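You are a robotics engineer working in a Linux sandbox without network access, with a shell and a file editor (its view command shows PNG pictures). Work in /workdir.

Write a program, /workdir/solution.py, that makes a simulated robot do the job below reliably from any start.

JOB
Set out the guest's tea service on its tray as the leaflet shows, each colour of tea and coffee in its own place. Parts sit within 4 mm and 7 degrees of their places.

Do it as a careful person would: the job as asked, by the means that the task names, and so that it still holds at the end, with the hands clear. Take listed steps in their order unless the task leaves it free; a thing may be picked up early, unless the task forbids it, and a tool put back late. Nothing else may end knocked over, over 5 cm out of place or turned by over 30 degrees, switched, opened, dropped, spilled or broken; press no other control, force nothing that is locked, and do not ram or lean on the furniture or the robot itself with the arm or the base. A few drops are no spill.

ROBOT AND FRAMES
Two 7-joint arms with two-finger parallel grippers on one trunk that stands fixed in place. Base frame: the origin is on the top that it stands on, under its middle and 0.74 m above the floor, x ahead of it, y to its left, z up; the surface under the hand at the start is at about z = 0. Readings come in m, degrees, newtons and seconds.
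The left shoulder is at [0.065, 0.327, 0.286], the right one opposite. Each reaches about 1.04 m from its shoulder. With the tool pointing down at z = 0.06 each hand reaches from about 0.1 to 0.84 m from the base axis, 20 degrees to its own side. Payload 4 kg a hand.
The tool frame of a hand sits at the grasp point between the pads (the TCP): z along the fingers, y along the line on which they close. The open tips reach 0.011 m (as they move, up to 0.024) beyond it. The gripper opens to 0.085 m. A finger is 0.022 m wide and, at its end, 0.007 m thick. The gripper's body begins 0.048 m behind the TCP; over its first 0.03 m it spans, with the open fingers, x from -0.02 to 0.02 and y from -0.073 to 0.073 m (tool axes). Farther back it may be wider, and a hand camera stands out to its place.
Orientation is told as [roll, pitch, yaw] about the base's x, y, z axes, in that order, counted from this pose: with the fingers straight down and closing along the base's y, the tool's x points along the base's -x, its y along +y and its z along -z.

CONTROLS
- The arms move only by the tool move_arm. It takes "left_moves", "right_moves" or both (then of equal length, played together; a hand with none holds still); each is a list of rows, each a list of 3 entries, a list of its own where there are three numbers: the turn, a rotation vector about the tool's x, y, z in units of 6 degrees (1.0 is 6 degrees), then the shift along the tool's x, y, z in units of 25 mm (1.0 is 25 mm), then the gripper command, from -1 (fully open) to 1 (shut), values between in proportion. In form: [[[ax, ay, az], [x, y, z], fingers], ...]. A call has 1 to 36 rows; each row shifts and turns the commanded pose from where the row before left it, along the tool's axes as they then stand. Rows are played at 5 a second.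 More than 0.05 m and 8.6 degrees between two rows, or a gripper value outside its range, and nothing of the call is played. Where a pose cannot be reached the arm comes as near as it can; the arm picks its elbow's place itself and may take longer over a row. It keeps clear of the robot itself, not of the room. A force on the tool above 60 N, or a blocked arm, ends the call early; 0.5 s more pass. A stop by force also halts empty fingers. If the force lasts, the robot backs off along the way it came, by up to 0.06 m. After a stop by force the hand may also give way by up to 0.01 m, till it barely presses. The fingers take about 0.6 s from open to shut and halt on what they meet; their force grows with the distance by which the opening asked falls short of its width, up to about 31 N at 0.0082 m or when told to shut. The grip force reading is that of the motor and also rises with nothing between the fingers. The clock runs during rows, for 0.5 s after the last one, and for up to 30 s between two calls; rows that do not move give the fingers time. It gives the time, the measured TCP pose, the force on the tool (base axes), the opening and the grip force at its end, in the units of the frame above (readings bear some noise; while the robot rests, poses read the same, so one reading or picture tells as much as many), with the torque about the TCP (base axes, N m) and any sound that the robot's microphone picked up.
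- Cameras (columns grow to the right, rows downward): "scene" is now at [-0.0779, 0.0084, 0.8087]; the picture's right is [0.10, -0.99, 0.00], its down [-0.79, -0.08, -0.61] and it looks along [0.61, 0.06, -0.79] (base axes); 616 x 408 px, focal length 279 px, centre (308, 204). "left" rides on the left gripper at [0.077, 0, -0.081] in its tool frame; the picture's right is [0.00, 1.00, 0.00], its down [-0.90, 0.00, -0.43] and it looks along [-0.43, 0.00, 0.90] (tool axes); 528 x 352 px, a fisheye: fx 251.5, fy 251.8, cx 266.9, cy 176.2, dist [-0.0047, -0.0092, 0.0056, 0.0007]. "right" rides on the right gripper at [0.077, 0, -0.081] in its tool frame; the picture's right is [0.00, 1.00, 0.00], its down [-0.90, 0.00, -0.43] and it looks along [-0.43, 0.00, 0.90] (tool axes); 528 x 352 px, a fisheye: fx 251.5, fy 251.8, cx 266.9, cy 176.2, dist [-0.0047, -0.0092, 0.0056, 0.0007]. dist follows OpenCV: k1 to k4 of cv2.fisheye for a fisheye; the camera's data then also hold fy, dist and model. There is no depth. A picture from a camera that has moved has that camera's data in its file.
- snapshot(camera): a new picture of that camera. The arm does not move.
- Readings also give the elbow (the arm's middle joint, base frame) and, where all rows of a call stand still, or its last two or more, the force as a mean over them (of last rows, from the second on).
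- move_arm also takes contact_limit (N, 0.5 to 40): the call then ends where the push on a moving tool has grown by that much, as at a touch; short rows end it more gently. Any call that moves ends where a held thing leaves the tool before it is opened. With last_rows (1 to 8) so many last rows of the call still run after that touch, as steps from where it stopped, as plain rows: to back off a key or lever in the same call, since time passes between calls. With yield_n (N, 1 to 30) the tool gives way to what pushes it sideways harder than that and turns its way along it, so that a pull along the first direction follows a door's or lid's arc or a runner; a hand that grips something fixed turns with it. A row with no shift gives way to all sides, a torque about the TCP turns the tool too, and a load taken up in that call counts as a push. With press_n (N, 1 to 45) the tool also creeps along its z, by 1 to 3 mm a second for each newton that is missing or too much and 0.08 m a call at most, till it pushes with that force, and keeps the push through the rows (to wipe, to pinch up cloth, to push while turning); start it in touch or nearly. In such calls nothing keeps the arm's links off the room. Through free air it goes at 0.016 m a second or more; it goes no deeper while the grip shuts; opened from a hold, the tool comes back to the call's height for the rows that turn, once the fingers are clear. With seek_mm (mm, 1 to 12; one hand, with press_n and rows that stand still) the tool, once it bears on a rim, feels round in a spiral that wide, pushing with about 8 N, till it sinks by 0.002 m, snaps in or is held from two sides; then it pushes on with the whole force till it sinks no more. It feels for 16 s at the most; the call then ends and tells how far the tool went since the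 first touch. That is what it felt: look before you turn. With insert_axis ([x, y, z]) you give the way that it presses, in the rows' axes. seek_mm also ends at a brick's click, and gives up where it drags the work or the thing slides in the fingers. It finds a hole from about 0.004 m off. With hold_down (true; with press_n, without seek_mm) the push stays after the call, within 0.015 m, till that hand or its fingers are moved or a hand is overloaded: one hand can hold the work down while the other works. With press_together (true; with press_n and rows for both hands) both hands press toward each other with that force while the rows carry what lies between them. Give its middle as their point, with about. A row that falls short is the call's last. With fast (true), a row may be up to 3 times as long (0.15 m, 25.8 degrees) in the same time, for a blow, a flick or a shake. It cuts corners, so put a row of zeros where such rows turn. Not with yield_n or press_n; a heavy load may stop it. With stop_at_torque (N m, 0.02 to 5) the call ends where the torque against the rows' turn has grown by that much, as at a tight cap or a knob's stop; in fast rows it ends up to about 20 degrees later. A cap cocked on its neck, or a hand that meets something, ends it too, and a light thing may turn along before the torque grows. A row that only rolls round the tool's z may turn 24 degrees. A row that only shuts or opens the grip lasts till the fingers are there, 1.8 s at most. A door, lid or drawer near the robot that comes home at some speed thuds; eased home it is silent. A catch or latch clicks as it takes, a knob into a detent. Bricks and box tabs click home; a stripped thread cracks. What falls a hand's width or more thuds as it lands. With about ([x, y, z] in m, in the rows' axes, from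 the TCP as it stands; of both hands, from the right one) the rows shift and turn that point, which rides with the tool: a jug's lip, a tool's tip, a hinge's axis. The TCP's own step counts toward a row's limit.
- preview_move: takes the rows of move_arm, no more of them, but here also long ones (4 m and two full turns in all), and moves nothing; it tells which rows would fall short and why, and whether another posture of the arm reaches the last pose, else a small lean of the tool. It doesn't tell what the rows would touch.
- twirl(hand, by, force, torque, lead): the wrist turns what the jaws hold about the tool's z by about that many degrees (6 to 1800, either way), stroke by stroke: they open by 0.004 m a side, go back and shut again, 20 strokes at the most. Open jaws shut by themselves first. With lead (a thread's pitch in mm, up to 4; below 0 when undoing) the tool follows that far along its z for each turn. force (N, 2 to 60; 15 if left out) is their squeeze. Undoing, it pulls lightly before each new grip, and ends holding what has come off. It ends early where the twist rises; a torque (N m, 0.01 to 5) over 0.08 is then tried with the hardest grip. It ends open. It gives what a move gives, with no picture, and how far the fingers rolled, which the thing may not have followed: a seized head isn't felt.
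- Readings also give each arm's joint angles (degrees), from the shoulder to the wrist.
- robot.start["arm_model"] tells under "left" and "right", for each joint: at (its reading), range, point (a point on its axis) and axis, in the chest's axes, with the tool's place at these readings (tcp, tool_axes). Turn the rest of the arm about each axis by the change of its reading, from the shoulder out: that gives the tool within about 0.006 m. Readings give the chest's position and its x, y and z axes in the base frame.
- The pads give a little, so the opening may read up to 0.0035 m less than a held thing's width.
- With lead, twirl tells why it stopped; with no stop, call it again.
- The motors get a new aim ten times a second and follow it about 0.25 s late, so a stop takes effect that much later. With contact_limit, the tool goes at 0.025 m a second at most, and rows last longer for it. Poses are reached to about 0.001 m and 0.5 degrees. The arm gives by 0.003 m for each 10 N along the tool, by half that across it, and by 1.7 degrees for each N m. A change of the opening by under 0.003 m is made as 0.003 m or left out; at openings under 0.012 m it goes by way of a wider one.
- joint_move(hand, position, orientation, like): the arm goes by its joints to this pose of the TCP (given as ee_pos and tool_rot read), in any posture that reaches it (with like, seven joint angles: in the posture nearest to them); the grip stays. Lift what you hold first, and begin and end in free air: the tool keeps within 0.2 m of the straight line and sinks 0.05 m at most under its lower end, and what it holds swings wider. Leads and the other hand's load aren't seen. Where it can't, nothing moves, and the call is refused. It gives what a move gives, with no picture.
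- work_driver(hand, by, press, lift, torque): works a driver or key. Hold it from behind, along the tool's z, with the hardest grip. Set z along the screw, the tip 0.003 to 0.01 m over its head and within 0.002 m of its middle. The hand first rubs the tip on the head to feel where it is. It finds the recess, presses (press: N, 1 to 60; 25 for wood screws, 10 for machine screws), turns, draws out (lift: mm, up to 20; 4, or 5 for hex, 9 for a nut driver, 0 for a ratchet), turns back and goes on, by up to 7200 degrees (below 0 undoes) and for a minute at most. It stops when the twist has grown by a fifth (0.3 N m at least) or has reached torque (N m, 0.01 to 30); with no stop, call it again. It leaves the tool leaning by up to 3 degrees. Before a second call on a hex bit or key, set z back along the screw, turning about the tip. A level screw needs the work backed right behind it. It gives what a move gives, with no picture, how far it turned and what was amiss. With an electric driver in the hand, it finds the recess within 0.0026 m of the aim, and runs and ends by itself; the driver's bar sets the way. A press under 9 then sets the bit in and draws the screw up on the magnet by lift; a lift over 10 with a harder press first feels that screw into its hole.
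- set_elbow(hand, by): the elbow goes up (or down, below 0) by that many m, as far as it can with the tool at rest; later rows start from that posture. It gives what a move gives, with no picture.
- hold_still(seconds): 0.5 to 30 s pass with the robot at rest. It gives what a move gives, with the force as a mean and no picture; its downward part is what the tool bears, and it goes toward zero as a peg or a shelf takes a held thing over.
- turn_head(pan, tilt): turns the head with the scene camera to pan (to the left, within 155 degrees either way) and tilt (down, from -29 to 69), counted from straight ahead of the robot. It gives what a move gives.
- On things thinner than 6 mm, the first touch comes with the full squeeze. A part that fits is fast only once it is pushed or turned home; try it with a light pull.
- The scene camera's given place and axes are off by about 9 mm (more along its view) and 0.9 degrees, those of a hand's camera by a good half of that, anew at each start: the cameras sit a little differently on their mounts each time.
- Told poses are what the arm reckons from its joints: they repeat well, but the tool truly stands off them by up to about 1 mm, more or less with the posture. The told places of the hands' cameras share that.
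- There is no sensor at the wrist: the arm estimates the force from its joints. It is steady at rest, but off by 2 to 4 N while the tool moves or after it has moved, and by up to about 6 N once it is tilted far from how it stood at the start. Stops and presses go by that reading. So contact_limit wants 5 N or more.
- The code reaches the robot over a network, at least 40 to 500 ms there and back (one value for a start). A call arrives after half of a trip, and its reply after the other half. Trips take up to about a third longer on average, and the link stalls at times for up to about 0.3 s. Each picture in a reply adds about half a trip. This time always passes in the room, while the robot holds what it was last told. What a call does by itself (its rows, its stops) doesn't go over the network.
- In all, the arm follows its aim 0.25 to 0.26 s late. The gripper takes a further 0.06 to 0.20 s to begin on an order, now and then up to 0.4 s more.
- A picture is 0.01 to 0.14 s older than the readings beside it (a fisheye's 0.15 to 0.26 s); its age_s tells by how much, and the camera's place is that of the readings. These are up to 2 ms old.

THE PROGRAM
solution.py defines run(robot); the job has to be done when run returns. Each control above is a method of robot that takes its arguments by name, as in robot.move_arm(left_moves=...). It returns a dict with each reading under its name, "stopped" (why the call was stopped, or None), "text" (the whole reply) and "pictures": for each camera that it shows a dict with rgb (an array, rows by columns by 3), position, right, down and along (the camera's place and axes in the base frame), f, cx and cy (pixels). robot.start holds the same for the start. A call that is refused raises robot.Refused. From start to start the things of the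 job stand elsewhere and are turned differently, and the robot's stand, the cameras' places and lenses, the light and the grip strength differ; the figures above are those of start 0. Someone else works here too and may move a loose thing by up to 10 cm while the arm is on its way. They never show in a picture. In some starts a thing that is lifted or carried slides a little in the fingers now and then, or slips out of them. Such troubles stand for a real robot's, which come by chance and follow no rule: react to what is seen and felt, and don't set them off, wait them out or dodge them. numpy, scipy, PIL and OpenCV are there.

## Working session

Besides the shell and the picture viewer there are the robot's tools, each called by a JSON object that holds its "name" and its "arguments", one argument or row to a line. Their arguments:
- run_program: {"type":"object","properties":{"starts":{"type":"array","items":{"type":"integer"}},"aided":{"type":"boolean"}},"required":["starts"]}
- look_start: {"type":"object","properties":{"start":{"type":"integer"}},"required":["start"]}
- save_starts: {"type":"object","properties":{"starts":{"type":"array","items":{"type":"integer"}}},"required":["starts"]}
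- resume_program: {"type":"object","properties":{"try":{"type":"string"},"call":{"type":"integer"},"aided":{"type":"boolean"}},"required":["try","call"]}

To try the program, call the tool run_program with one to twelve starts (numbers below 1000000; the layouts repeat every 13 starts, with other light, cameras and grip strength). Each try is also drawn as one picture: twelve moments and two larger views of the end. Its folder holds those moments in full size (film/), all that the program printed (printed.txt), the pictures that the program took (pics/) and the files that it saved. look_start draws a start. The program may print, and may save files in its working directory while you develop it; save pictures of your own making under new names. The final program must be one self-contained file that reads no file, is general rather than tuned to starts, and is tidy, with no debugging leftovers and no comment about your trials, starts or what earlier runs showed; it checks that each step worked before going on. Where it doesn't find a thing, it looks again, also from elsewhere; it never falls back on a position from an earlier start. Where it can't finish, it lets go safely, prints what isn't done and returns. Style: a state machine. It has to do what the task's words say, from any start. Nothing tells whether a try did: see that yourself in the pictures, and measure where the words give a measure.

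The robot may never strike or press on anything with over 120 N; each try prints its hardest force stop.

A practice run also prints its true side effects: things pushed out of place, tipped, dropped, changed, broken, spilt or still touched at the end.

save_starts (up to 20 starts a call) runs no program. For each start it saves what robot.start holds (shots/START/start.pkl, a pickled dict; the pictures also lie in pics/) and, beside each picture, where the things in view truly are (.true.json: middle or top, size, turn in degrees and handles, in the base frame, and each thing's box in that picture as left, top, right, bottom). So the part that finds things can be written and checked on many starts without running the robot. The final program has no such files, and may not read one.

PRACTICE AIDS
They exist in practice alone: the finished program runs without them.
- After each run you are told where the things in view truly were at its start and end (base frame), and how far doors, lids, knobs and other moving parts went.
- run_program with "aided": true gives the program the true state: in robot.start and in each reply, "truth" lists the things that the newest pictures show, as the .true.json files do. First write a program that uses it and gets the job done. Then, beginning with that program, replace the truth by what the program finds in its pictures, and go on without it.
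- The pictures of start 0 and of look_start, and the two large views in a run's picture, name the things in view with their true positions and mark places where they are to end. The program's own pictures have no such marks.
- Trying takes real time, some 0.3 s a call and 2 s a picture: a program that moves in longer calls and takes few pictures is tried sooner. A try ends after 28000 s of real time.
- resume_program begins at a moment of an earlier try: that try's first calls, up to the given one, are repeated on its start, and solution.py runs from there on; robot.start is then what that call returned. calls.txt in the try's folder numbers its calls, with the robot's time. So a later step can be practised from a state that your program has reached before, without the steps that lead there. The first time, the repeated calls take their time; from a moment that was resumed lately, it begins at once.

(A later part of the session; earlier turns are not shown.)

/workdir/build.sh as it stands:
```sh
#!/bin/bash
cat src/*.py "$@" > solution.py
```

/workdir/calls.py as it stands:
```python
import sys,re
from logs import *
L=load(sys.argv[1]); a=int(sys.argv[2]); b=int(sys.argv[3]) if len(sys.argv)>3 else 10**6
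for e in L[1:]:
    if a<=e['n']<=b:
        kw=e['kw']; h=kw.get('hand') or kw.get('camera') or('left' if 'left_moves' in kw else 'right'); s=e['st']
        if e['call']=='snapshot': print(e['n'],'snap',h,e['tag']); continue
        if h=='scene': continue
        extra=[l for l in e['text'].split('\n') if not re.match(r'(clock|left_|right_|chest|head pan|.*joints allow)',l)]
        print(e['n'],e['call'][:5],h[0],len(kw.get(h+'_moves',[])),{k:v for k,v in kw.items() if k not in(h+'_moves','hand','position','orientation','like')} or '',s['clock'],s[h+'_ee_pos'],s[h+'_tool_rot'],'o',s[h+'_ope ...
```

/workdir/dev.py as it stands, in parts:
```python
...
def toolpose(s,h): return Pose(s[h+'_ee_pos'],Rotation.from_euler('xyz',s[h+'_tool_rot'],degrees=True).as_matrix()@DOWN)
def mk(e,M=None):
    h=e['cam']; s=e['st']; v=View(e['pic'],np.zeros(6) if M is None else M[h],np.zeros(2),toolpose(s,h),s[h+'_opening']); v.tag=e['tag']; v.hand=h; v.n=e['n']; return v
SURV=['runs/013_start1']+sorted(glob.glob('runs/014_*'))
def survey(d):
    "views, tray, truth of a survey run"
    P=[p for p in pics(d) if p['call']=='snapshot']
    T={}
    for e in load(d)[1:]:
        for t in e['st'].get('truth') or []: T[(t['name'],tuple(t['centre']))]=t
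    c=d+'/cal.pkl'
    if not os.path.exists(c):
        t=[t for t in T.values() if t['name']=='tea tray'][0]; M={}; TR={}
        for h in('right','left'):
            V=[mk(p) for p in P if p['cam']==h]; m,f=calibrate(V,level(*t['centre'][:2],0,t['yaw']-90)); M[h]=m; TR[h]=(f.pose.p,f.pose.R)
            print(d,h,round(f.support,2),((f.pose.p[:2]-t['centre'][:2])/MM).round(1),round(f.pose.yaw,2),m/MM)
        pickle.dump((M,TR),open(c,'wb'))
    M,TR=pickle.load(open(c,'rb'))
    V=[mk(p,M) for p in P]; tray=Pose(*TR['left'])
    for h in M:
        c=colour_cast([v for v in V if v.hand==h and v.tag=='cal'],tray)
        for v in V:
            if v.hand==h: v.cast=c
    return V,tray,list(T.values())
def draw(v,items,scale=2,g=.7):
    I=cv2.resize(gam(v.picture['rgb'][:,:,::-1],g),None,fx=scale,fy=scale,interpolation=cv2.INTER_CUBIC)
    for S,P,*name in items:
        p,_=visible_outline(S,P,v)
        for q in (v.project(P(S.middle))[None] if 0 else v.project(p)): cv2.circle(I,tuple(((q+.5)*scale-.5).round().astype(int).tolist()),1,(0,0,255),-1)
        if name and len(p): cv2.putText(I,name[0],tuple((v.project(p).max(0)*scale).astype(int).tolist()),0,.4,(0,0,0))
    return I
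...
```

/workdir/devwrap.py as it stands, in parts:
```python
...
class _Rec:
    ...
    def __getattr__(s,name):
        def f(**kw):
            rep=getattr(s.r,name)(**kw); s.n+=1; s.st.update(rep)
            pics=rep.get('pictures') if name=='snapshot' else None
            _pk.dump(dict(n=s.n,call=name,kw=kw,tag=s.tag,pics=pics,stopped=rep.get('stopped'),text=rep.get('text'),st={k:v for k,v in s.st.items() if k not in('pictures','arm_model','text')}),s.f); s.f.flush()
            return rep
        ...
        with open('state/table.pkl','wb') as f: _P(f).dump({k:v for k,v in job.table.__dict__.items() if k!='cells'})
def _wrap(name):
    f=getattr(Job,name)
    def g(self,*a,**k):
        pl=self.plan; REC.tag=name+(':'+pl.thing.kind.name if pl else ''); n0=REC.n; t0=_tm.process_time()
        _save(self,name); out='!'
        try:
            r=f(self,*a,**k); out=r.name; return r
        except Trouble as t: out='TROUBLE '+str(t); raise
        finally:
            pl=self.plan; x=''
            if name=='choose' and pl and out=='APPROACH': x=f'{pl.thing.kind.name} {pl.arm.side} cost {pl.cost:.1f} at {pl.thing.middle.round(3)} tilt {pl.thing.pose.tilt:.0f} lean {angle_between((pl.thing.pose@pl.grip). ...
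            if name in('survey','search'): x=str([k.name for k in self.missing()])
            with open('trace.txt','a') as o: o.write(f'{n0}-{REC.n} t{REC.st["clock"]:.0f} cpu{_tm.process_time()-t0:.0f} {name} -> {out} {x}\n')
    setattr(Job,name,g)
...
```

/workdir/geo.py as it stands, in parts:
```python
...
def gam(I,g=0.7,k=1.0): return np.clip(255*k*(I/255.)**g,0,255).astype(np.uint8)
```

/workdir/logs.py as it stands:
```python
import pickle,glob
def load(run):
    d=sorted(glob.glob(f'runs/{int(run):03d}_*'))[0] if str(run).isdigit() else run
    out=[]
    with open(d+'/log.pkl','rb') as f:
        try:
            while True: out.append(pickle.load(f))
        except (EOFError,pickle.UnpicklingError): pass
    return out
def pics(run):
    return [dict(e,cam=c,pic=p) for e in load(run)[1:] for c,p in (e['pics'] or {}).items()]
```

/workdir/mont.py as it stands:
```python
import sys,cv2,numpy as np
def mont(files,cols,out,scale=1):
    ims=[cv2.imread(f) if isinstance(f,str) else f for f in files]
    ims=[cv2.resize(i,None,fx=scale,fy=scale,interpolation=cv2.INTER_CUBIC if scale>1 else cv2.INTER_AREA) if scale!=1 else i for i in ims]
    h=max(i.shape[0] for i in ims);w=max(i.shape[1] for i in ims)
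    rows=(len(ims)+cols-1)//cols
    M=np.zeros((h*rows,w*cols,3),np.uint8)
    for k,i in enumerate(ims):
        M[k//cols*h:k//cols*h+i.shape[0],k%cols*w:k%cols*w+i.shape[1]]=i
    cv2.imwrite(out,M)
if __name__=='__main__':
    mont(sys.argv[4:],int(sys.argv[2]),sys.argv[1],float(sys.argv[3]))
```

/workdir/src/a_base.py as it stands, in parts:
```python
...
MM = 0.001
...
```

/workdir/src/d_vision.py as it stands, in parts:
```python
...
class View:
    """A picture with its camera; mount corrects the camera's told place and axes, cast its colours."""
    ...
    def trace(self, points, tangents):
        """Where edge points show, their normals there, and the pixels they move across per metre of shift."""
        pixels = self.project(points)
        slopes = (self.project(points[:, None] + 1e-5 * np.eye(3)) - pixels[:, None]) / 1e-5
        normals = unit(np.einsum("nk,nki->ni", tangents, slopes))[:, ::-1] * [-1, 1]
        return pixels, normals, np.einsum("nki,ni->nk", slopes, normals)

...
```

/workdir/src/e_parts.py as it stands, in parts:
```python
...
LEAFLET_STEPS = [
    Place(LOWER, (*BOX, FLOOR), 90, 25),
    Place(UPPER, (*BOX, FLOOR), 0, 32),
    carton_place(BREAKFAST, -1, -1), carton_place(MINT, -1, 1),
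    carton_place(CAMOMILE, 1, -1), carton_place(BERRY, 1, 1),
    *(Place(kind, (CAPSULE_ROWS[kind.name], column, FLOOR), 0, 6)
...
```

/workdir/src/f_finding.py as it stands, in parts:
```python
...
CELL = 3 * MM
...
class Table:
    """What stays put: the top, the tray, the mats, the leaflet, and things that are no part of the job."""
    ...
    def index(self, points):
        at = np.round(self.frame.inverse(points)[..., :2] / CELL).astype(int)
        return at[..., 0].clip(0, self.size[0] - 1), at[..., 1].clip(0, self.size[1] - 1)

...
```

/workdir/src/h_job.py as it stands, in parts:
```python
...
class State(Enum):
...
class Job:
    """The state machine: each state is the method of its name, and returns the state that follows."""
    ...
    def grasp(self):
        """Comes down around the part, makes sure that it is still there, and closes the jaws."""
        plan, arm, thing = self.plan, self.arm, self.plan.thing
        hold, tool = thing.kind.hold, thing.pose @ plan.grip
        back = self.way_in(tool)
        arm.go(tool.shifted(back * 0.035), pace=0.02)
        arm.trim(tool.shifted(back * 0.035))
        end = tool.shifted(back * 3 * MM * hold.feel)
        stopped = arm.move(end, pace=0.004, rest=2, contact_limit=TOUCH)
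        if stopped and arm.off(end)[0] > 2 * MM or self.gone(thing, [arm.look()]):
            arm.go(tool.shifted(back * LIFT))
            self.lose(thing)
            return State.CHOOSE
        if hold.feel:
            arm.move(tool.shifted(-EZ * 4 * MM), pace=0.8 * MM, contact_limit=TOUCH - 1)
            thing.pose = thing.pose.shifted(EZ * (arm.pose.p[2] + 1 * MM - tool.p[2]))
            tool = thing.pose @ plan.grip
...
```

```bash
cd /workdir && python - <<'E'
s=open('devwrap.py').read()
a=s.index('_KINDS='); b=s.index('def _wrap')
s=s[:a]+open('/dev/stdin').read()+s[b:] if 0 else s[:a]+s[b:]
open('devwrap.py','w').write(s)
E
cat > devser.py <<'E'

# ---- dev state (de)serialisation
import pickle as _pk, os as _os
_NAMED={id(v):k for k,v in list(globals().items()) if isinstance(v,(Kind,Solid,Hold))}
def _flat(o,memo):
    if id(o) in _NAMED: return ('@name',_NAMED[id(o)])
    if isinstance(o,Place): return ('@place',LEAFLET_STEPS.index(o))
    if isinstance(o,Arm): return ('@arm',o.side)
    if isinstance(o,State): return ('@state',o.name)
    if isinstance(o,(Rig,View,Table)): return None
    if isinstance(o,Counter): return ('@counter',[(_flat(k,memo),v) for k,v in o.items()])
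    if isinstance(o,dict): return ('@dict',[(_flat(k,memo),_flat(v,memo)) for k,v in o.items()])
    if isinstance(o,(list,tuple,set)): return ('@'+type(o).__name__,[_flat(x,memo) for x in o])
    if type(o).__name__ in globals() and hasattr(o,'__dict__'):
        if id(o) in memo: return ('@ref',id(o))
        memo[id(o)]=o; return ('@obj',type(o).__name__,id(o),{k:_flat(v,memo) for k,v in o.__dict__.items()})
    return o
def _un(o,memo,arms):
    if not isinstance(o,tuple): return o
    u=lambda x:_un(x,memo,arms); t=o[0]
    if t=='@name': return globals()[o[1]]
    if t=='@place': return LEAFLET_STEPS[o[1]]
    if t=='@arm': return arms[o[1]]
    if t=='@state': return State[o[1]]
    if t=='@counter': return Counter({u(k):v for k,v in o[1]})
    if t=='@dict': return {u(k):u(v) for k,v in o[1]}
    if t in('@list','@tuple','@set'): return {'@list':list,'@tuple':tuple,'@set':set}[t](u(x) for x in o[1])
    if t=='@ref': return memo[o[1]]
    c=globals()[o[1]]; x=memo[o[2]]=c.__new__(c); x.__dict__.update({k:u(v) for k,v in o[3].items()}); return x
def _save(job,name):
    _os.makedirs('state',exist_ok=True); memo={}
    d=dict(job={k:_flat(v,memo) for k,v in job.__dict__.items()},arms={a.side:(a.mount,a.cast,a.asked) for a in job.arms},
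           table=job.table and {k:_flat(v,memo) for k,v in job.table.__dict__.items() if k!='cells'})
    import gzip
    with gzip.open(f'state/{REC.n:04d}_{name}.pkl','wb',1) as f: _pk.dump(d,f)
def _restore(job,path):
    import gzip
    d=_pk.load(gzip.open(path,'rb')); arms={a.side:a for a in job.arms}; memo={}; rig=job.rig
    for k,v in d['job'].items(): setattr(job,k,_un(v,memo,arms))
    job.rig=rig
    for s,v in d['arms'].items(): arms[s].mount,arms[s].cast,arms[s].asked=v
    if d['table']:
        t=job.table=Table.__new__(Table); t.__dict__.update({k:_un(v,memo,arms) for k,v in d['table'].items()})
        t.cells=t.frame(np.array(list(np.ndindex(*t.size,1)))*CELL)
    return job
E
cat > dev.sh <<'E'
#!/bin/bash
cd /workdir; ./build.sh devser.py "$@" devwrap.py && python -c "import solution" && echo built
E
chmod +x dev.sh; ./dev.sh
```

```text
built
```

{"name": "run_program", "arguments": {
  "starts": [0],
  "aided": true
}}

```text
start 0: the program ran to its end; ended at 1075 s after 627 calls; force stops 0; side effects: none; picture: runs/016_start0/film.png
truly, at the start (base frame, m): tea tray middle [0.53, 0.065, 0.017], turned 90.0 degrees; saucer middle [0.449, -0.299, 0.019], turned 93.0 degrees; coffee cup middle [0.694, -0.305, 0.037], turned -148.0 degrees; small water bottle middle [0.419, -0.179, 0.075], turned 93.0 degrees; saucer middle [0.575, -0.292, 0.019], turned 93.0 degrees; coffee cup middle [0.671, -0.188, 0.037], turned 93.0 degrees; small water bottle middle [0.518, -0.172, 0.075], turned 151.0 degrees; welcome card middle [0.584, -0.174, 0.052], turned 93.0 degrees; lower divider middle [0.42, 0.323, 0.025], turned 90.0 degrees; upper divider middle [0.48, 0.323, 0.029], turned 90.0 degrees; breakfast tea carton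 middle [0.548, 0.363, 0.034], turned 90.0 degrees; mint tea carton middle [0.464, 0.461, 0.034], turned -153.0 degrees; camomile tea carton middle [0.548, 0.291, 0.034], turned 90.0 degrees; berry tea carton middle [0.548, 0.435, 0.034], turned 90.0 degrees; coffee capsule middle [0.699, 0.491, 0.014], turned -117.0 degrees; coffee capsule middle [0.613, 0.363, 0.023], turned 90.0 degrees
truly, at the end (base frame, m): tea tray middle [0.53, 0.065, 0.017], turned 90.0 degrees; saucer middle [0.595, -0.042, 0.017], turned 124.0 degrees; coffee cup middle [0.598, 0.075, 0.044], turned 88.0 degrees; small water bottle middle [0.455, 0.002, 0.073], turned 108.0 degrees; saucer middle [0.595, 0.068, 0.017], turned 124.0 degrees; coffee cup middle [0.597, -0.035, 0.044], turned 90.0 degrees; small water bottle middle [0.456, -0.063, 0.073], turned 151.0 degrees; welcome card middle [0.45, 0.075, 0.05], turned 90.0 degrees; lower divider middle [0.459, 0.174, 0.024], turned 90.0 degrees; upper divider middle [0.459, 0.174, 0.028], turned 0.0 degrees; breakfast tea carton middle [0.435, 0.148, 0.033], turned 90.0 degrees; mint tea carton middle [0.435, 0.195, 0.033], turned 180.0 degrees; camomile tea carton middle [0.484, 0.148, 0.033], turned 90.0 degrees; berry tea carton middle [0.484, 0.198, 0.033], turned 90.0 degrees; coffee capsule middle [0.631, 0.152, 0.021], turned -146.0 degrees; coffee capsule middle [0.63, 0.204, 0.021], turned 68.0 degrees
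real s 983 cpu 56 calls 627 clock 1075.0
```

View /workdir/runs/016_start0/film.png

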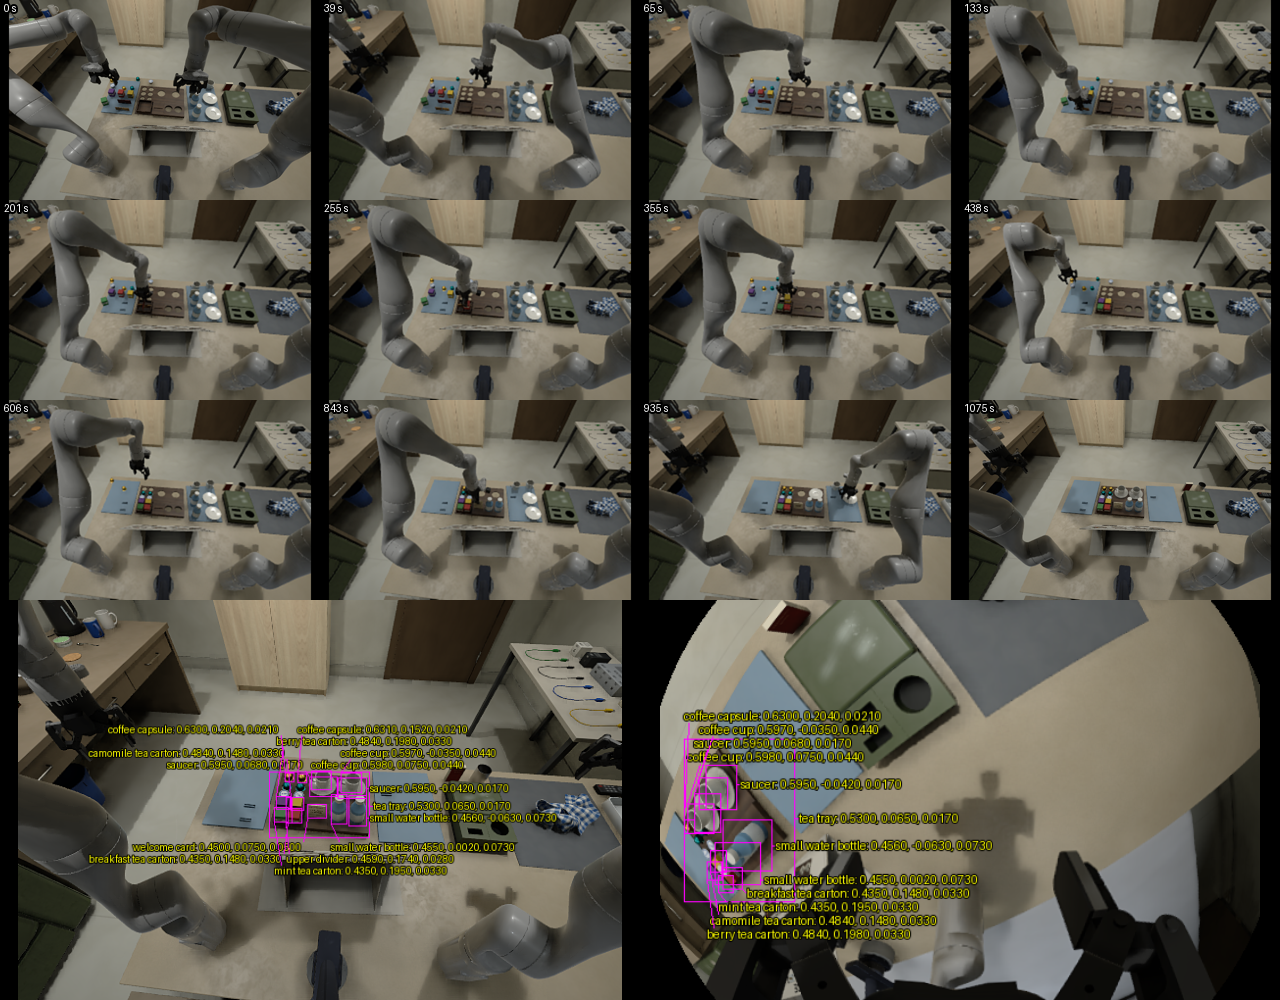

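```bash
cd /workdir && cat runs/016_start0/trace.txt | awk '{printf "%s | ", $0; if ($4=="release"||$4=="survey"||$4=="search") print ""}' | sed 's/ cpu[0-2] / /g; s/ -> [A-Z]* / /g' | cut -c1-260; du -sh runs/016_start0; df -h . | tail -1
```

```text
0-5 t18 find_tray  | 5-32 t86 cpu29 survey [] | 
32-32 t86 choose lower divider left cost 0.1 at [0.418 0.323 0.025] tilt 0 lean 0,0  | 32-38 t124 approach  | 38-48 t137 grasp  | 48-50 t143 carry  | 50-61 t160 seat  | 61-66 t166 release  | 
66-66 t166 choose upper divider left cost 0.3 at [0.478 0.324 0.029] tilt 0 lean 0,0  | 66-73 t183 approach  | 73-83 t195 grasp  | 83-85 t201 carry  | 85-91 t213 seat  | 91-96 t219 release  | 
96-96 t219 choose breakfast tea left cost 0.3 at [0.547 0.363 0.034] tilt 0 lean 0,0  | 96-103 t234 approach  | 103-113 t247 grasp  | 113-115 t253 carry  | 115-122 t268 seat  | 122-127 t274 release  | 
127-127 t274 choose mint tea left cost 0.2 at [0.463 0.462 0.034] tilt 0 lean 0,0  | 127-134 t284 approach  | 134-144 t297 grasp  | 144-146 t303 carry  | 146-153 t318 seat  | 153-158 t324 release  | 
158-158 t324 choose camomile tea left cost 1.1 at [0.547 0.291 0.034] tilt 0 lean 0,0  | 158-165 t336 approach  | 165-175 t348 grasp  | 175-177 t354 carry  | 177-184 t368 seat  | 184-189 t374 release  | 
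189-189 t374 choose berry tea left cost 3.5 at [0.548 0.435 0.034] tilt 0 lean 0,0  | 189-196 t385 approach  | 196-206 t398 grasp  | 206-208 t404 carry  | 208-215 t418 seat  | 215-220 t424 release  | 
220-220 t424 choose milk pot left cost 0.0 at [0.624 0.456 0.022] tilt 0 lean 0,0  | 220-227 t435 approach  | 227-237 t447 grasp  | 237-239 t454 carry  | 239-245 t462 seat  | 245-250 t469 release  | 
250-250 t469 cpu4 choose milk pot left cost 2.3 at [0.706 0.166 0.013] tilt 0 lean 0,0  | 250-257 t483 approach  | 257-267 t495 grasp  | 267-269 t501 carry  | 269-275 t509 seat  | 275-280 t516 release  | 
280-280 t516 choose teal capsule left cost 0.4 at [0.62  0.3   0.023] tilt 0 lean 0,0  | 280-287 t526 approach  | 287-297 t539 grasp  | 297-299 t544 carry  | 299-305 t553 seat  | 305-310 t559 release  | 
310-310 t559 choose teal capsule left cost 0.5 at [0.736 0.279 0.014] tilt 0 lean 0,0  | 310-317 t571 approach  | 317-327 t583 grasp  | 327-329 t589 carry  | 329-335 t597 seat  | 335-340 t604 release  | 
340-340 t604 choose gold capsule left cost 0.5 at [0.699 0.491 0.014] tilt 0 lean 0,0  | 340-347 t616 approach  | 347-357 t629 grasp  | 357-359 t636 carry  | 359-362 t641 seat  | 362-367 t647 release  | 
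367-367 t647 choose gold capsule left cost 0.5 at [0.613 0.363 0.023] tilt 0 lean 0,0  | 367-373 t657 approach  | 373-373 t657 choose  | 373-380 t680 search [] | 
380-380 t680 choose gold capsule left cost 0.5 at [0.617 0.42  0.023] tilt 0 lean 0,0  | 380-386 t689 approach  | 386-396 t702 grasp  | 396-398 t707 carry  | 398-404 t715 seat  | 404-409 t722 release  | 
409-409 t722 choose water bottle left cost 0.0 at [ 0.519 -0.169  0.075] tilt 0 lean 0,0  | 409-416 t732 approach  | 416-426 t745 grasp  | 426-428 t752 carry  | 428-434 t762 seat  | 434-439 t768 release  | 
439-439 t768 choose water bottle left cost 0.0 at [ 0.42  -0.177  0.075] tilt 0 lean 0,0  | 439-445 t776 approach  | 445-455 t789 grasp  | 455-457 t797 carry  | 457-463 t807 seat  | 463-468 t813 release  | 
468-468 t813 choose welcome card left cost 0.4 at [ 0.584 -0.175  0.052] tilt 0 lean 10,10  | 468-474 t822 approach  | 474-484 t835 grasp  | 484-486 t843 carry  | 486-492 t853 seat  | 492-497 t860 release  | 
497-497 t860 choose saucer right cost 1.7 at [ 0.45  -0.298  0.019] tilt 0 lean 0,0  | 497-505 t875 approach  | 505-516 t890 grasp  | 516-518 t896 carry  | 518-524 t904 seat  | 524-529 t910 release  | 
529-529 t910 choose saucer right cost 1.2 at [ 0.576 -0.29   0.019] tilt 0 lean 0,0  | 529-536 t920 approach  | 536-547 t935 grasp  | 547-549 t943 carry  | 549-555 t951 seat  | 555-560 t957 release  | 
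560-560 t957 choose cup right cost 0.1 at [ 0.672 -0.189  0.041] tilt 3 lean 3,0  | 560-567 t969 approach  | 567-577 t982 grasp  | 577-579 t988 carry  | 579-585 t996 seat  | 585-590 t1002 release  | 
590-590 t1002 choose cup right cost 0.6 at [ 0.695 -0.302  0.037] tilt 0 lean 0,0  | 590-597 t1019 approach  | 597-607 t1031 grasp  | 607-609 t1039 carry  | 609-615 t1048 seat  | 615-620 t1054 release  | 
620-620 t1054 choose  | 620-626 t1071 inspect  | 626-627 t1075 finish  | 
122M	runs/016_start0
/dev/vda        252G  1.9G   80G   3% /
```

```bash
cd /workdir
cat >> dev.py <<'E'
exec(open('devser.py').read())
def rundir(r): return sorted(glob.glob(f'runs/{int(r):03d}_*'))[0] if str(r).isdigit() else ('runs/'+r if not r.startswith('runs/') else r)
_LOGS={}
def log(r):
    d=rundir(r)
    if d not in _LOGS: _LOGS[d]=load(d)
    return _LOGS[d]
def states(r,name=''): return [(int(os.path.basename(f)[:4]),os.path.basename(f)[5:-4],f) for f in sorted(glob.glob(rundir(r)+f'/state/*{name}.pkl'))]
def jobat(r,path):
    L=log(r); n=int(os.path.basename(path)[:4])
    class Rb: start=dict(L[0]['start'])
    if 'arm_model' not in Rb.start: Rb.start['arm_model']=load(16)[0]['start']['arm_model']
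    j=_restore(Job(Rb),path)
    if n: j.rig.readings.update(L[n]['st'])
    return j
def viewat(r,n,j):
    e=log(r)[n]; h=e['kw']['camera']; a=[a for a in j.arms if a.side==h][0]
    return View(e['pics'][h],a.mount,a.cast,toolpose(e['st'],h),e['st'][h+'_opening'])
def snaps(r,a,b): return [e['n'] for e in log(r)[a+1:b+1] if e['call']=='snapshot']
def spans(r,name):
    out=[]
    for l in open(rundir(r)+'/trace.txt'):
        w=l.split(); a,b=map(int,w[0].split('-'))
        if w[3]==name: out.append((a,b,rundir(r)+f'/state/{a:04d}_{name}.pkl',l))
    return out
E
cat > seats.py <<'E'
from dev import *
r=sys.argv[1]; L=log(r)
for (a,b,f,l) in spans(r,'seat'):
    j=jobat(r,f); h=j.arm.side; pl=j.plan; nom=pl.goal@j.held.inverse; o=''
    for e in L[a+1:b+1]:
        if 'contact_limit' in e['kw'] or 'press_n' in e['kw']:
            P=toolpose(e['st'],h); o+=f" | {((P.p-nom.p)/MM).round(1)} {(e['stopped'] or '')[:12]} F{np.round(e['st'][h+'_contact_force'],0)}"
    print(a,pl.thing.kind.name[:8].ljust(8),'o',L[a]['st'][h+'_opening'],L[a]['st'][h+'_gripper_force'],o)
E
python seats.py 16; python - <<'E'
import os; os.chdir('/workdir')
exec(open('dev.py').read())
a,b,f,l=spans(16,'inspect')[0]; j=jobat(16,f)
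mont([cv2.resize(gam(viewat(16,n,j).picture['rgb'][:,:,::-1]),None,fx=1.5,fy=1.5) for n in snaps(16,a,b)],2,'v/a.png')
E
```

```text
50 lower di o 0.0027 26.1  | [ 0.2  0.1 24. ] stopped in r F[ 1.  0. -0.] | [-0.   0.4 -0.9] stopped in r F[-1. -1.  0.]
85 upper di o 0.0027 25.6  | [-0.6 -0.3  1. ] stopped in r F[-1. -2.  0.]
115 breakfas o 0.0372 11.4  | [ 0.4 -0.2  6.5]  F[ 0.  0. -0.] | [-0.7  0.1 -0.6] stopped in r F[-0.  0. -0.]
146 mint tea o 0.0372 11.9  | [ 0.4 -0.8  7.1]  F[ 2. -0. -0.] | [ 0.  -1.2 -0.9] stopped in r F[0. 0. 1.]
177 camomile o 0.0372 12.3  | [-1.  -1.1  7.7]  F[ 1. -0.  0.] | [ 0.3 -1.  -0.4]  F[1. 0. 0.]
208 berry te o 0.0367 11.3  | [-0.7 -0.5  7.3]  F[1. 0. 1.] | [-0.2 -0.6  0. ]  F[ 0. -0. -0.]
239 milk pot o 0.0364 16.6  | [-1.2 -1.  -1.8]  F[ 0. -1.  5.]
269 milk pot o 0.0364 17.4  | [-0.1 -0.6 -1.8] stopped in r F[ 1. -0.  2.]
299 teal cap o 0.0281 18.0  | [ 0.2 -0.5 -1.9]  F[-0. -0.  4.]
329 teal cap o 0.0284 18.7  | [-0.8 -0.7 -1.6] stopped in r F[-0. -1.  1.]
359 gold cap o 0.0281 17.6  | [-0.9 -0.9 -2.4]  F[-0.  0.  5.]
398 gold cap o 0.0284 17.5  | [-0.1 -0.8 -1.6]  F[-0. -0.  4.]
428 water bo o 0.0287 31.0  | [ 0.2 -0.1 -2. ] stopped in r F[ 1. -0. -2.]
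457 water bo o 0.0284 31.0  | [-0.1  0.3 -2.3] stopped in r F[ 0. -0. -2.]
486 welcome  o 0.0041 27.1  | [ 0.1  0.3 -2.1]  F[0. 1. 5.]
518 saucer   o 0.034 24.9  | [ 0.1  1.1 -0.2] stopped in r F[1. 0. 2.]
549 saucer   o 0.034 30.8  | [-0.6  1.4  0.1] stopped in r F[-1.  1.  2.]
579 cup      o 0.0568 25.0  | [ 1.3 -0.2  1.8] stopped in r F[1. 3. 2.]
609 cup      o 0.0568 25.4  | [1.5 0.4 0.7] stopped in r F[-1.  3.  4.]
```

View /workdir/v/a.png

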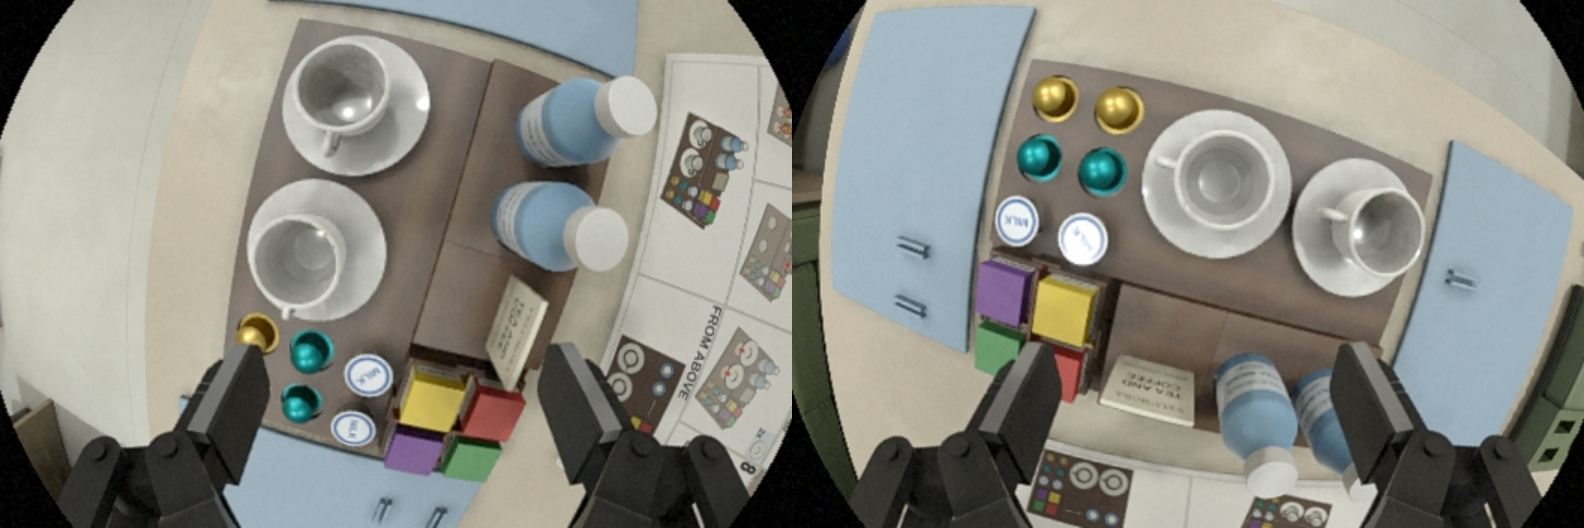

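```bash
cd /workdir && cat > t5.py <<'E'
from dev import *
r=sys.argv[1]; ims=[]; sel=[int(x) for x in sys.argv[2:]]
for i,(a,b,f,l) in enumerate(spans(r,'seat')):
    if sel and i not in sel: continue
    j=jobat(r,f); v=viewat(r,snaps(r,a,b)[0],j); k=j.plan.thing.kind; P=v.tool@j.held
    I=draw(v,[(k.solid,P)],2,.75)
    ims.append(cv2.resize(I[200:704,230:830],None,fx=.66,fy=.66,interpolation=cv2.INTER_AREA))
mont(ims,4,'v/a.png')
E
python t5.py 16 0 1 2 5 6 8 10 12 14 15 17 18; python - <<'E'
import os; os.chdir('/workdir')
exec(open('dev.py').read())
L=log(16); print(L[40]['text'])
import collections
T=collections.defaultdict(float); N=collections.Counter()
for p,e in zip(L[1:],L[2:]):
    k=(e['tag'].split(':')[0],e['call']); T[k]+=e['st']['clock']-p['st']['clock']; N[k]+=1
print([(k,N[k],round(T[k])) for k in T])
E
```

```text
clock: 126.2
left_ee_pos: [0.421, 0.3246, 0.0838]
left_tool_rot: [0.0, 0.0, 90.0]
left_contact_force: [0.3, -0.8, 0.0]
left_torque: [0.06, 0.01, 0.01]
left_opening: 0.0172
left_gripper_force: 0.0
left_joint angles: [0.4, 27.4, -0.3, 120.4, 0.3, 32.2, 89.0]
left_elbow: [0.2531, 0.334, 0.6602]
right_ee_pos: [0.3604, -0.5497, 0.3801]
right_tool_rot: [0.0, 0.0, 144.9]
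right_contact_force: [-0.6, 1.8, 2.1]
right_torque: [-0.34, -0.04, 0.11]
right_opening: 0.0852
right_gripper_force: 0.2
right_joint angles: [-35.3, 7.9, 1.4, 84.5, -0.2, 87.6, 1.6]
right_elbow: [0.1039, -0.368, 0.703]
left joints allow a turn about the tool's z of: [150.0, -330.0]
chest position: [0.0001, 0.0, 0.2859]
chest axes: [[1.0, 0.0, 0.0], [0.0, 1.0, 0.0], [0.0, 0.0, 1.0]]
head pan, tilt: [5.8, 52.4]
[(('find_tray', 'joint_move'), 2, 15), (('find_tray', 'move_arm'), 1, 2), (('find_tray', 'snapshot'), 1, 0), (('survey', 'joint_move'), 14, 67), (('survey', 'snapshot'), 13, 0), (('approach', 'joint_move'), 21, 110), (('approach', 'move_arm'), 75, 155), (('approach', 'snapshot'), 40, 0), (('grasp', 'move_arm'), 173, 243), (('grasp', 'snapshot'), 19, 0), (('carry', 'move_arm'), 38, 123), (('seat', 'snapshot'), 20, 0), (('seat', 'move_arm'), 100, 199), (('release', 'move_arm'), 76, 115), (('release', 'snapshot'), 19, 0), (('search', 'move_arm'), 1, 2), (('search', 'joint_move'), 3, 22), (('search', 'snapshot'), 3, 0), (('inspect', 'move_arm'), 1, 2), (('inspect', 'joint_move'), 3, 15), (('inspect', 'snapshot'), 2, 0), (('finish', 'joint_move'), 1, 4)]
```

View /workdir/v/a.png

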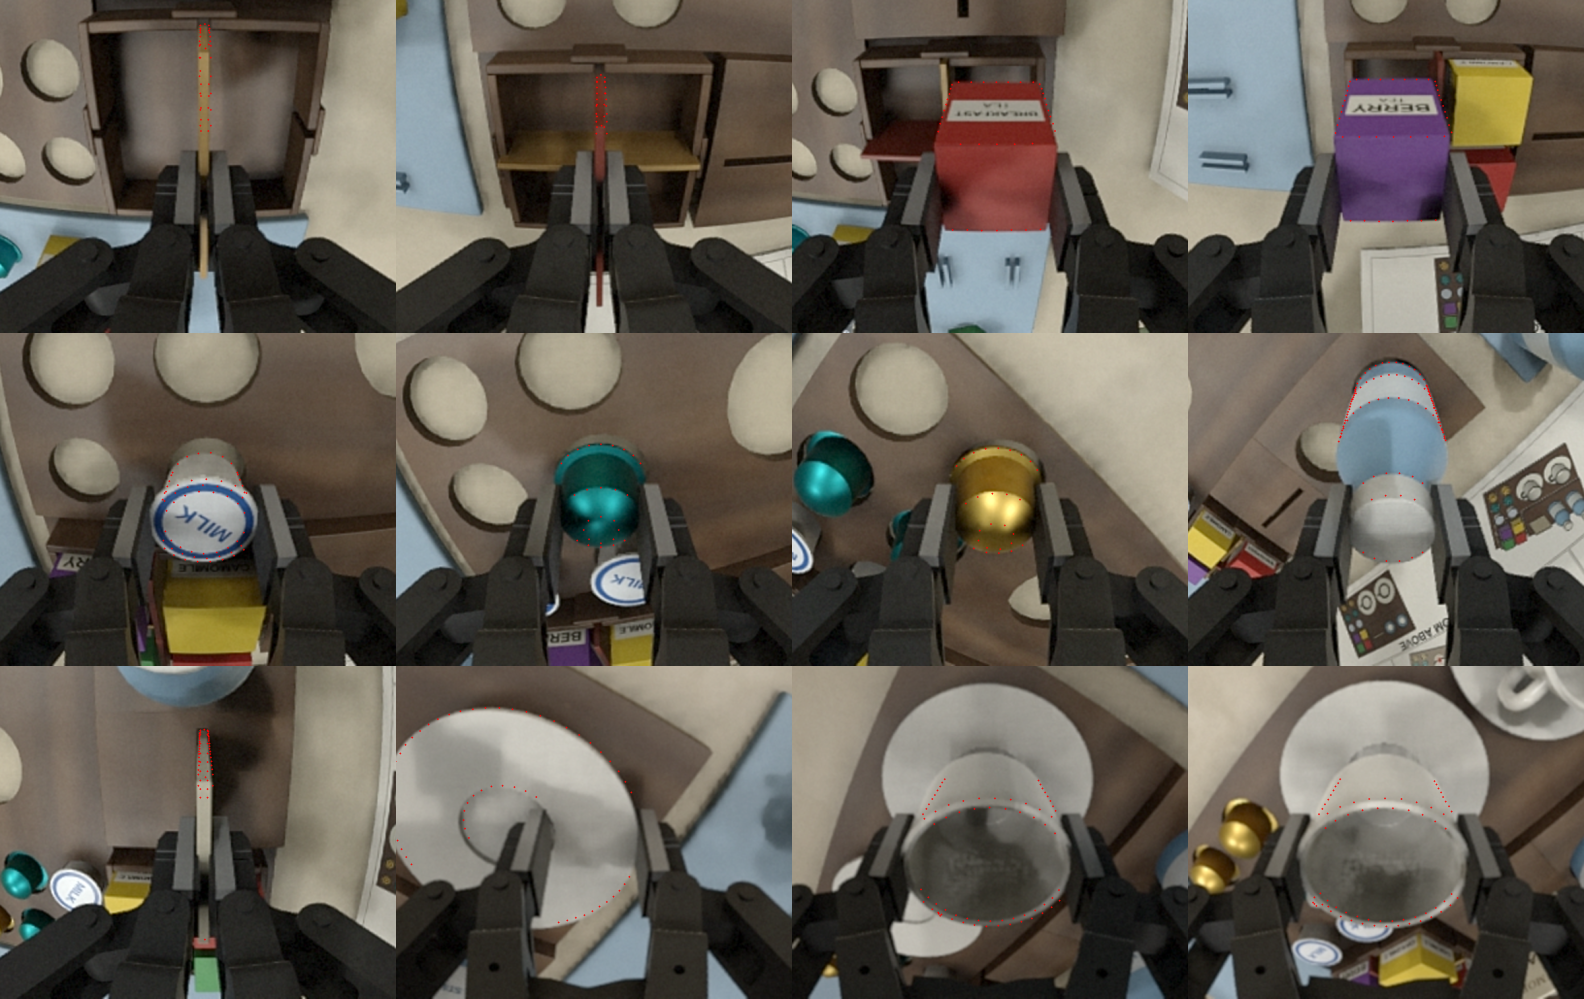

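```bash
cd /workdir && python calls.py 16 96 127 | cut -c1-230; python calls.py 16 505 516 | cut -c1-230;  python calls.py 16 54 60 | cut -c1-420
```

```text
96 snap left release:upper divider
97 move_ l 4  221.1 [0.4783, 0.173, 0.2005] [0.1, 0.5, 180.0] o 0.0848 0.0 F [0.0, -0.4, -1.6]   
98 joint l 0  228.4 [0.5878, 0.3632, 0.1997] [0.1, 0.1, 89.8] o 0.0848 0.1 F [0.1, -1.3, -0.5]   
99 move_ l 6  230.2 [0.5868, 0.3628, 0.1125] [0.1, 0.1, 89.8] o 0.0848 0.1 F [0.0, -0.8, 0.1]   
100 snap left approach:breakfast tea
101 move_ l 6  232.4 [0.5076, 0.3626, 0.1128] [-0.2, 0.1, 90.3] o 0.0848 0.1 F [0.7, 0.0, -0.9]   
102 snap left approach:breakfast tea
103 move_ l 3  234.2 [0.5482, 0.364, 0.1123] [0.0, -0.3, 89.8] o 0.052 0.0 F [-0.5, -1.4, -0.6]   
104 move_ l 2  235.3 [0.5483, 0.364, 0.1033] [-0.1, -0.3, 89.8] o 0.052 0.1 F [0.2, -0.3, -0.4]   
105 move_ l 2  236.4 [0.5486, 0.3643, 0.1025] [0.3, 0.3, 89.8] o 0.052 0.1 F [0.8, -0.7, -0.1]   
106 move_ l 2  237.5 [0.5483, 0.3643, 0.1025] [-0.2, 0.2, 89.8] o 0.052 0.1 F [0.0, -0.5, -0.2]   
107 move_ l 2  238.5 [0.5485, 0.3641, 0.1026] [-0.2, -0.3, 89.8] o 0.052 0.0 F [-0.2, -0.6, -0.5]   
108 move_ l 12 {'contact_limit': 6.0} 241.6 [0.5482, 0.3641, 0.0675] [0.3, 0.1, 89.8] o 0.052 0.1 F [1.3, -0.3, 1.1]   
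109 snap left grasp:breakfast tea
110 move_ l 2  243.0 [0.5481, 0.3641, 0.0676] [-0.3, 0.0, 89.8] o 0.052 0.0 F [1.4, -0.2, 0.4]   
111 move_ l 2  244.1 [0.5486, 0.364, 0.0682] [0.2, 0.1, 89.8] o 0.052 0.1 F [0.7, -0.6, 0.2]   
112 move_ l 2  245.2 [0.5486, 0.364, 0.0682] [0.2, 0.1, 89.8] o 0.052 0.2 F [0.7, -0.5, 0.2]   
113 move_ l 3  246.8 [0.5485, 0.364, 0.0679] [-0.3, 0.0, 89.8] o 0.0372 11.7 F [0.5, 0.2, -0.1]   
114 move_ l 3  248.1 [0.5489, 0.3642, 0.0801] [-0.3, 0.0, 89.8] o 0.0372 12.3 F [0.8, -0.8, -0.9]   
115 move_ l 22  253.2 [0.434, 0.1493, 0.1121] [0.1, 0.0, 89.8] o 0.0372 11.4 F [-0.6, 0.0, 0.4]   
116 snap left seat:breakfast tea
117 move_ l 2  254.5 [0.434, 0.1493, 0.1122] [0.1, 0.0, 89.8] o 0.0372 12.2 F [-0.6, 0.0, 0.3]   
118 move_ l 2  255.6 [0.4351, 0.1493, 0.1134] [0.1, 0.0, 89.8] o 0.0372 12.3 F [-0.6, -0.4, 0.4]   
119 move_ l 2  256.7 [0.434, 0.1481, 0.1132] [0.1, 0.0, 89.8] o 0.0372 12.2 F [0.0, 0.1, 0.0]   
120 move_ l 2  257.7 [0.4341, 0.1495, 0.1116] [0.1, 0.0, 90.3] o 0.0372 12.1 F [0.9, 0.1, 0.7]   
121 move_ l 32 {'contact_limit': 6.0} 264.8 [0.4348, 0.1493, 0.0742] [0.1, 0.0, 89.8] o 0.0372 12.0 F [0.4, 0.4, -0.2]   
122 move_ l 11 {'contact_limit': 6.0} 267.8 [0.4337, 0.1496, 0.0671] [-0.3, 0.0, 89.8] o 0.0372 12.2 F [-0.1, 0.2, -0.3]  stopped in row 11 (left hand): the force on the tool changed by as much as was asked; the commanded pose now
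123 move_ l 3  269.4 [0.4338, 0.1495, 0.0671] [-0.4, 0.0, 89.8] o 0.0476 0.0 F [0.1, 0.0, -0.7]   
124 move_ l 4  270.9 [0.4339, 0.1493, 0.0874] [-0.4, 0.0, 89.8] o 0.0476 0.0 F [-0.7, -0.5, -1.0]   
125 move_ l 3  272.2 [0.4342, 0.1495, 0.1222] [-0.4, 0.0, 89.8] o 0.0476 0.0 F [0.4, -0.4, -0.7]   
126 move_ l 3  273.8 [0.4342, 0.1495, 0.1219] [-0.4, 0.0, 89.8] o 0.0852 0.1 F [0.4, -0.5, -0.8]   
127 snap left release:breakfast tea
505 move_ r 3  874.6 [0.4498, -0.3319, 0.0874] [0.2, 0.0, -179.9] o 0.0479 0.1 F [2.5, 2.8, 1.0]   
506 move_ r 2  875.7 [0.4489, -0.3321, 0.0767] [-0.4, -0.1, -179.9] o 0.0479 0.0 F [0.5, 1.6, 1.2]   
507 move_ r 2  876.7 [0.4502, -0.3318, 0.0769] [0.1, 0.0, -179.9] o 0.0479 0.0 F [-0.5, 2.1, 1.8]   
508 move_ r 2  877.8 [0.4502, -0.3319, 0.0769] [0.1, 0.0, -179.9] o 0.0479 0.0 F [-0.4, 2.1, 1.7]   
509 move_ r 2  878.9 [0.4492, -0.3321, 0.0769] [0.1, 0.0, -179.9] o 0.0479 0.0 F [-0.6, 3.0, 1.0]   
510 move_ r 11 {'contact_limit': 6.0} 881.7 [0.4501, -0.3321, 0.0452] [0.0, 0.4, 179.5] o 0.0479 0.0 F [-0.3, -1.1, 2.1]   
511 snap right grasp:saucer
512 move_ r 10 {'contact_limit': 5.0} 884.7 [0.45, -0.332, 0.0391] [-0.4, 0.0, 180.0] o 0.0485 0.1 F [0.4, -0.5, 4.5]   
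513 move_ r 2  885.8 [0.4501, -0.3318, 0.0393] [0.1, 0.1, -179.6] o 0.0485 0.3 F [0.0, 0.4, 2.6]   
514 move_ r 2  886.8 [0.4493, -0.3324, 0.0394] [0.1, -0.4, 179.9] o 0.0485 0.1 F [0.9, 1.0, 1.6]   
515 move_ r 2  887.9 [0.4503, -0.3321, 0.0407] [0.0, 0.1, 179.9] o 0.0485 0.0 F [1.3, 0.9, 2.6]   
516 move_ r 3  889.6 [0.4503, -0.3321, 0.0412] [0.0, 0.2, 179.9] o 0.034 24.8 F [2.8, 1.0, 4.8]   
54 move_ l 2  146.1 [0.4582, 0.1738, 0.0792] [-0.1, 0.0, 89.6] o 0.0027 26.3 F [0.7, 0.8, 0.0]   
55 move_ l 2  147.2 [0.4593, 0.1739, 0.0794] [-0.1, 0.0, 90.1] o 0.0027 26.7 F [0.8, 0.1, -0.4]   
56 move_ l 31 {'contact_limit': 6.0} 149.7 [0.4586, 0.1735, 0.0735] [0.1, 0.0, 90.0] o 0.0027 26.3 F [1.3, 0.3, -0.5]  stopped in row 9 (left hand): the force on the tool changed by as much as was asked; the commanded pose now lies on the row's line, as far along as the tool got stopped in row 9 (left hand): the force on the tool changed by as much as was asked; the commanded pose now lies on the row's line, as far a
57 move_ l 3  151.0 [0.4591, 0.1735, 0.0797] [0.1, 0.0, 90.0] o 0.0027 26.0 F [0.9, 0.1, -0.6]   
58 snap left seat:lower divider
59 move_ l 2  152.4 [0.459, 0.1735, 0.0796] [0.1, 0.0, 90.0] o 0.0027 26.1 F [0.9, 0.0, -0.5]   
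60 move_ l 2  153.4 [0.4588, 0.1736, 0.0797] [0.0, 0.0, 90.0] o 0.0027 26.2 F [1.4, 0.1, -0.5]   
```

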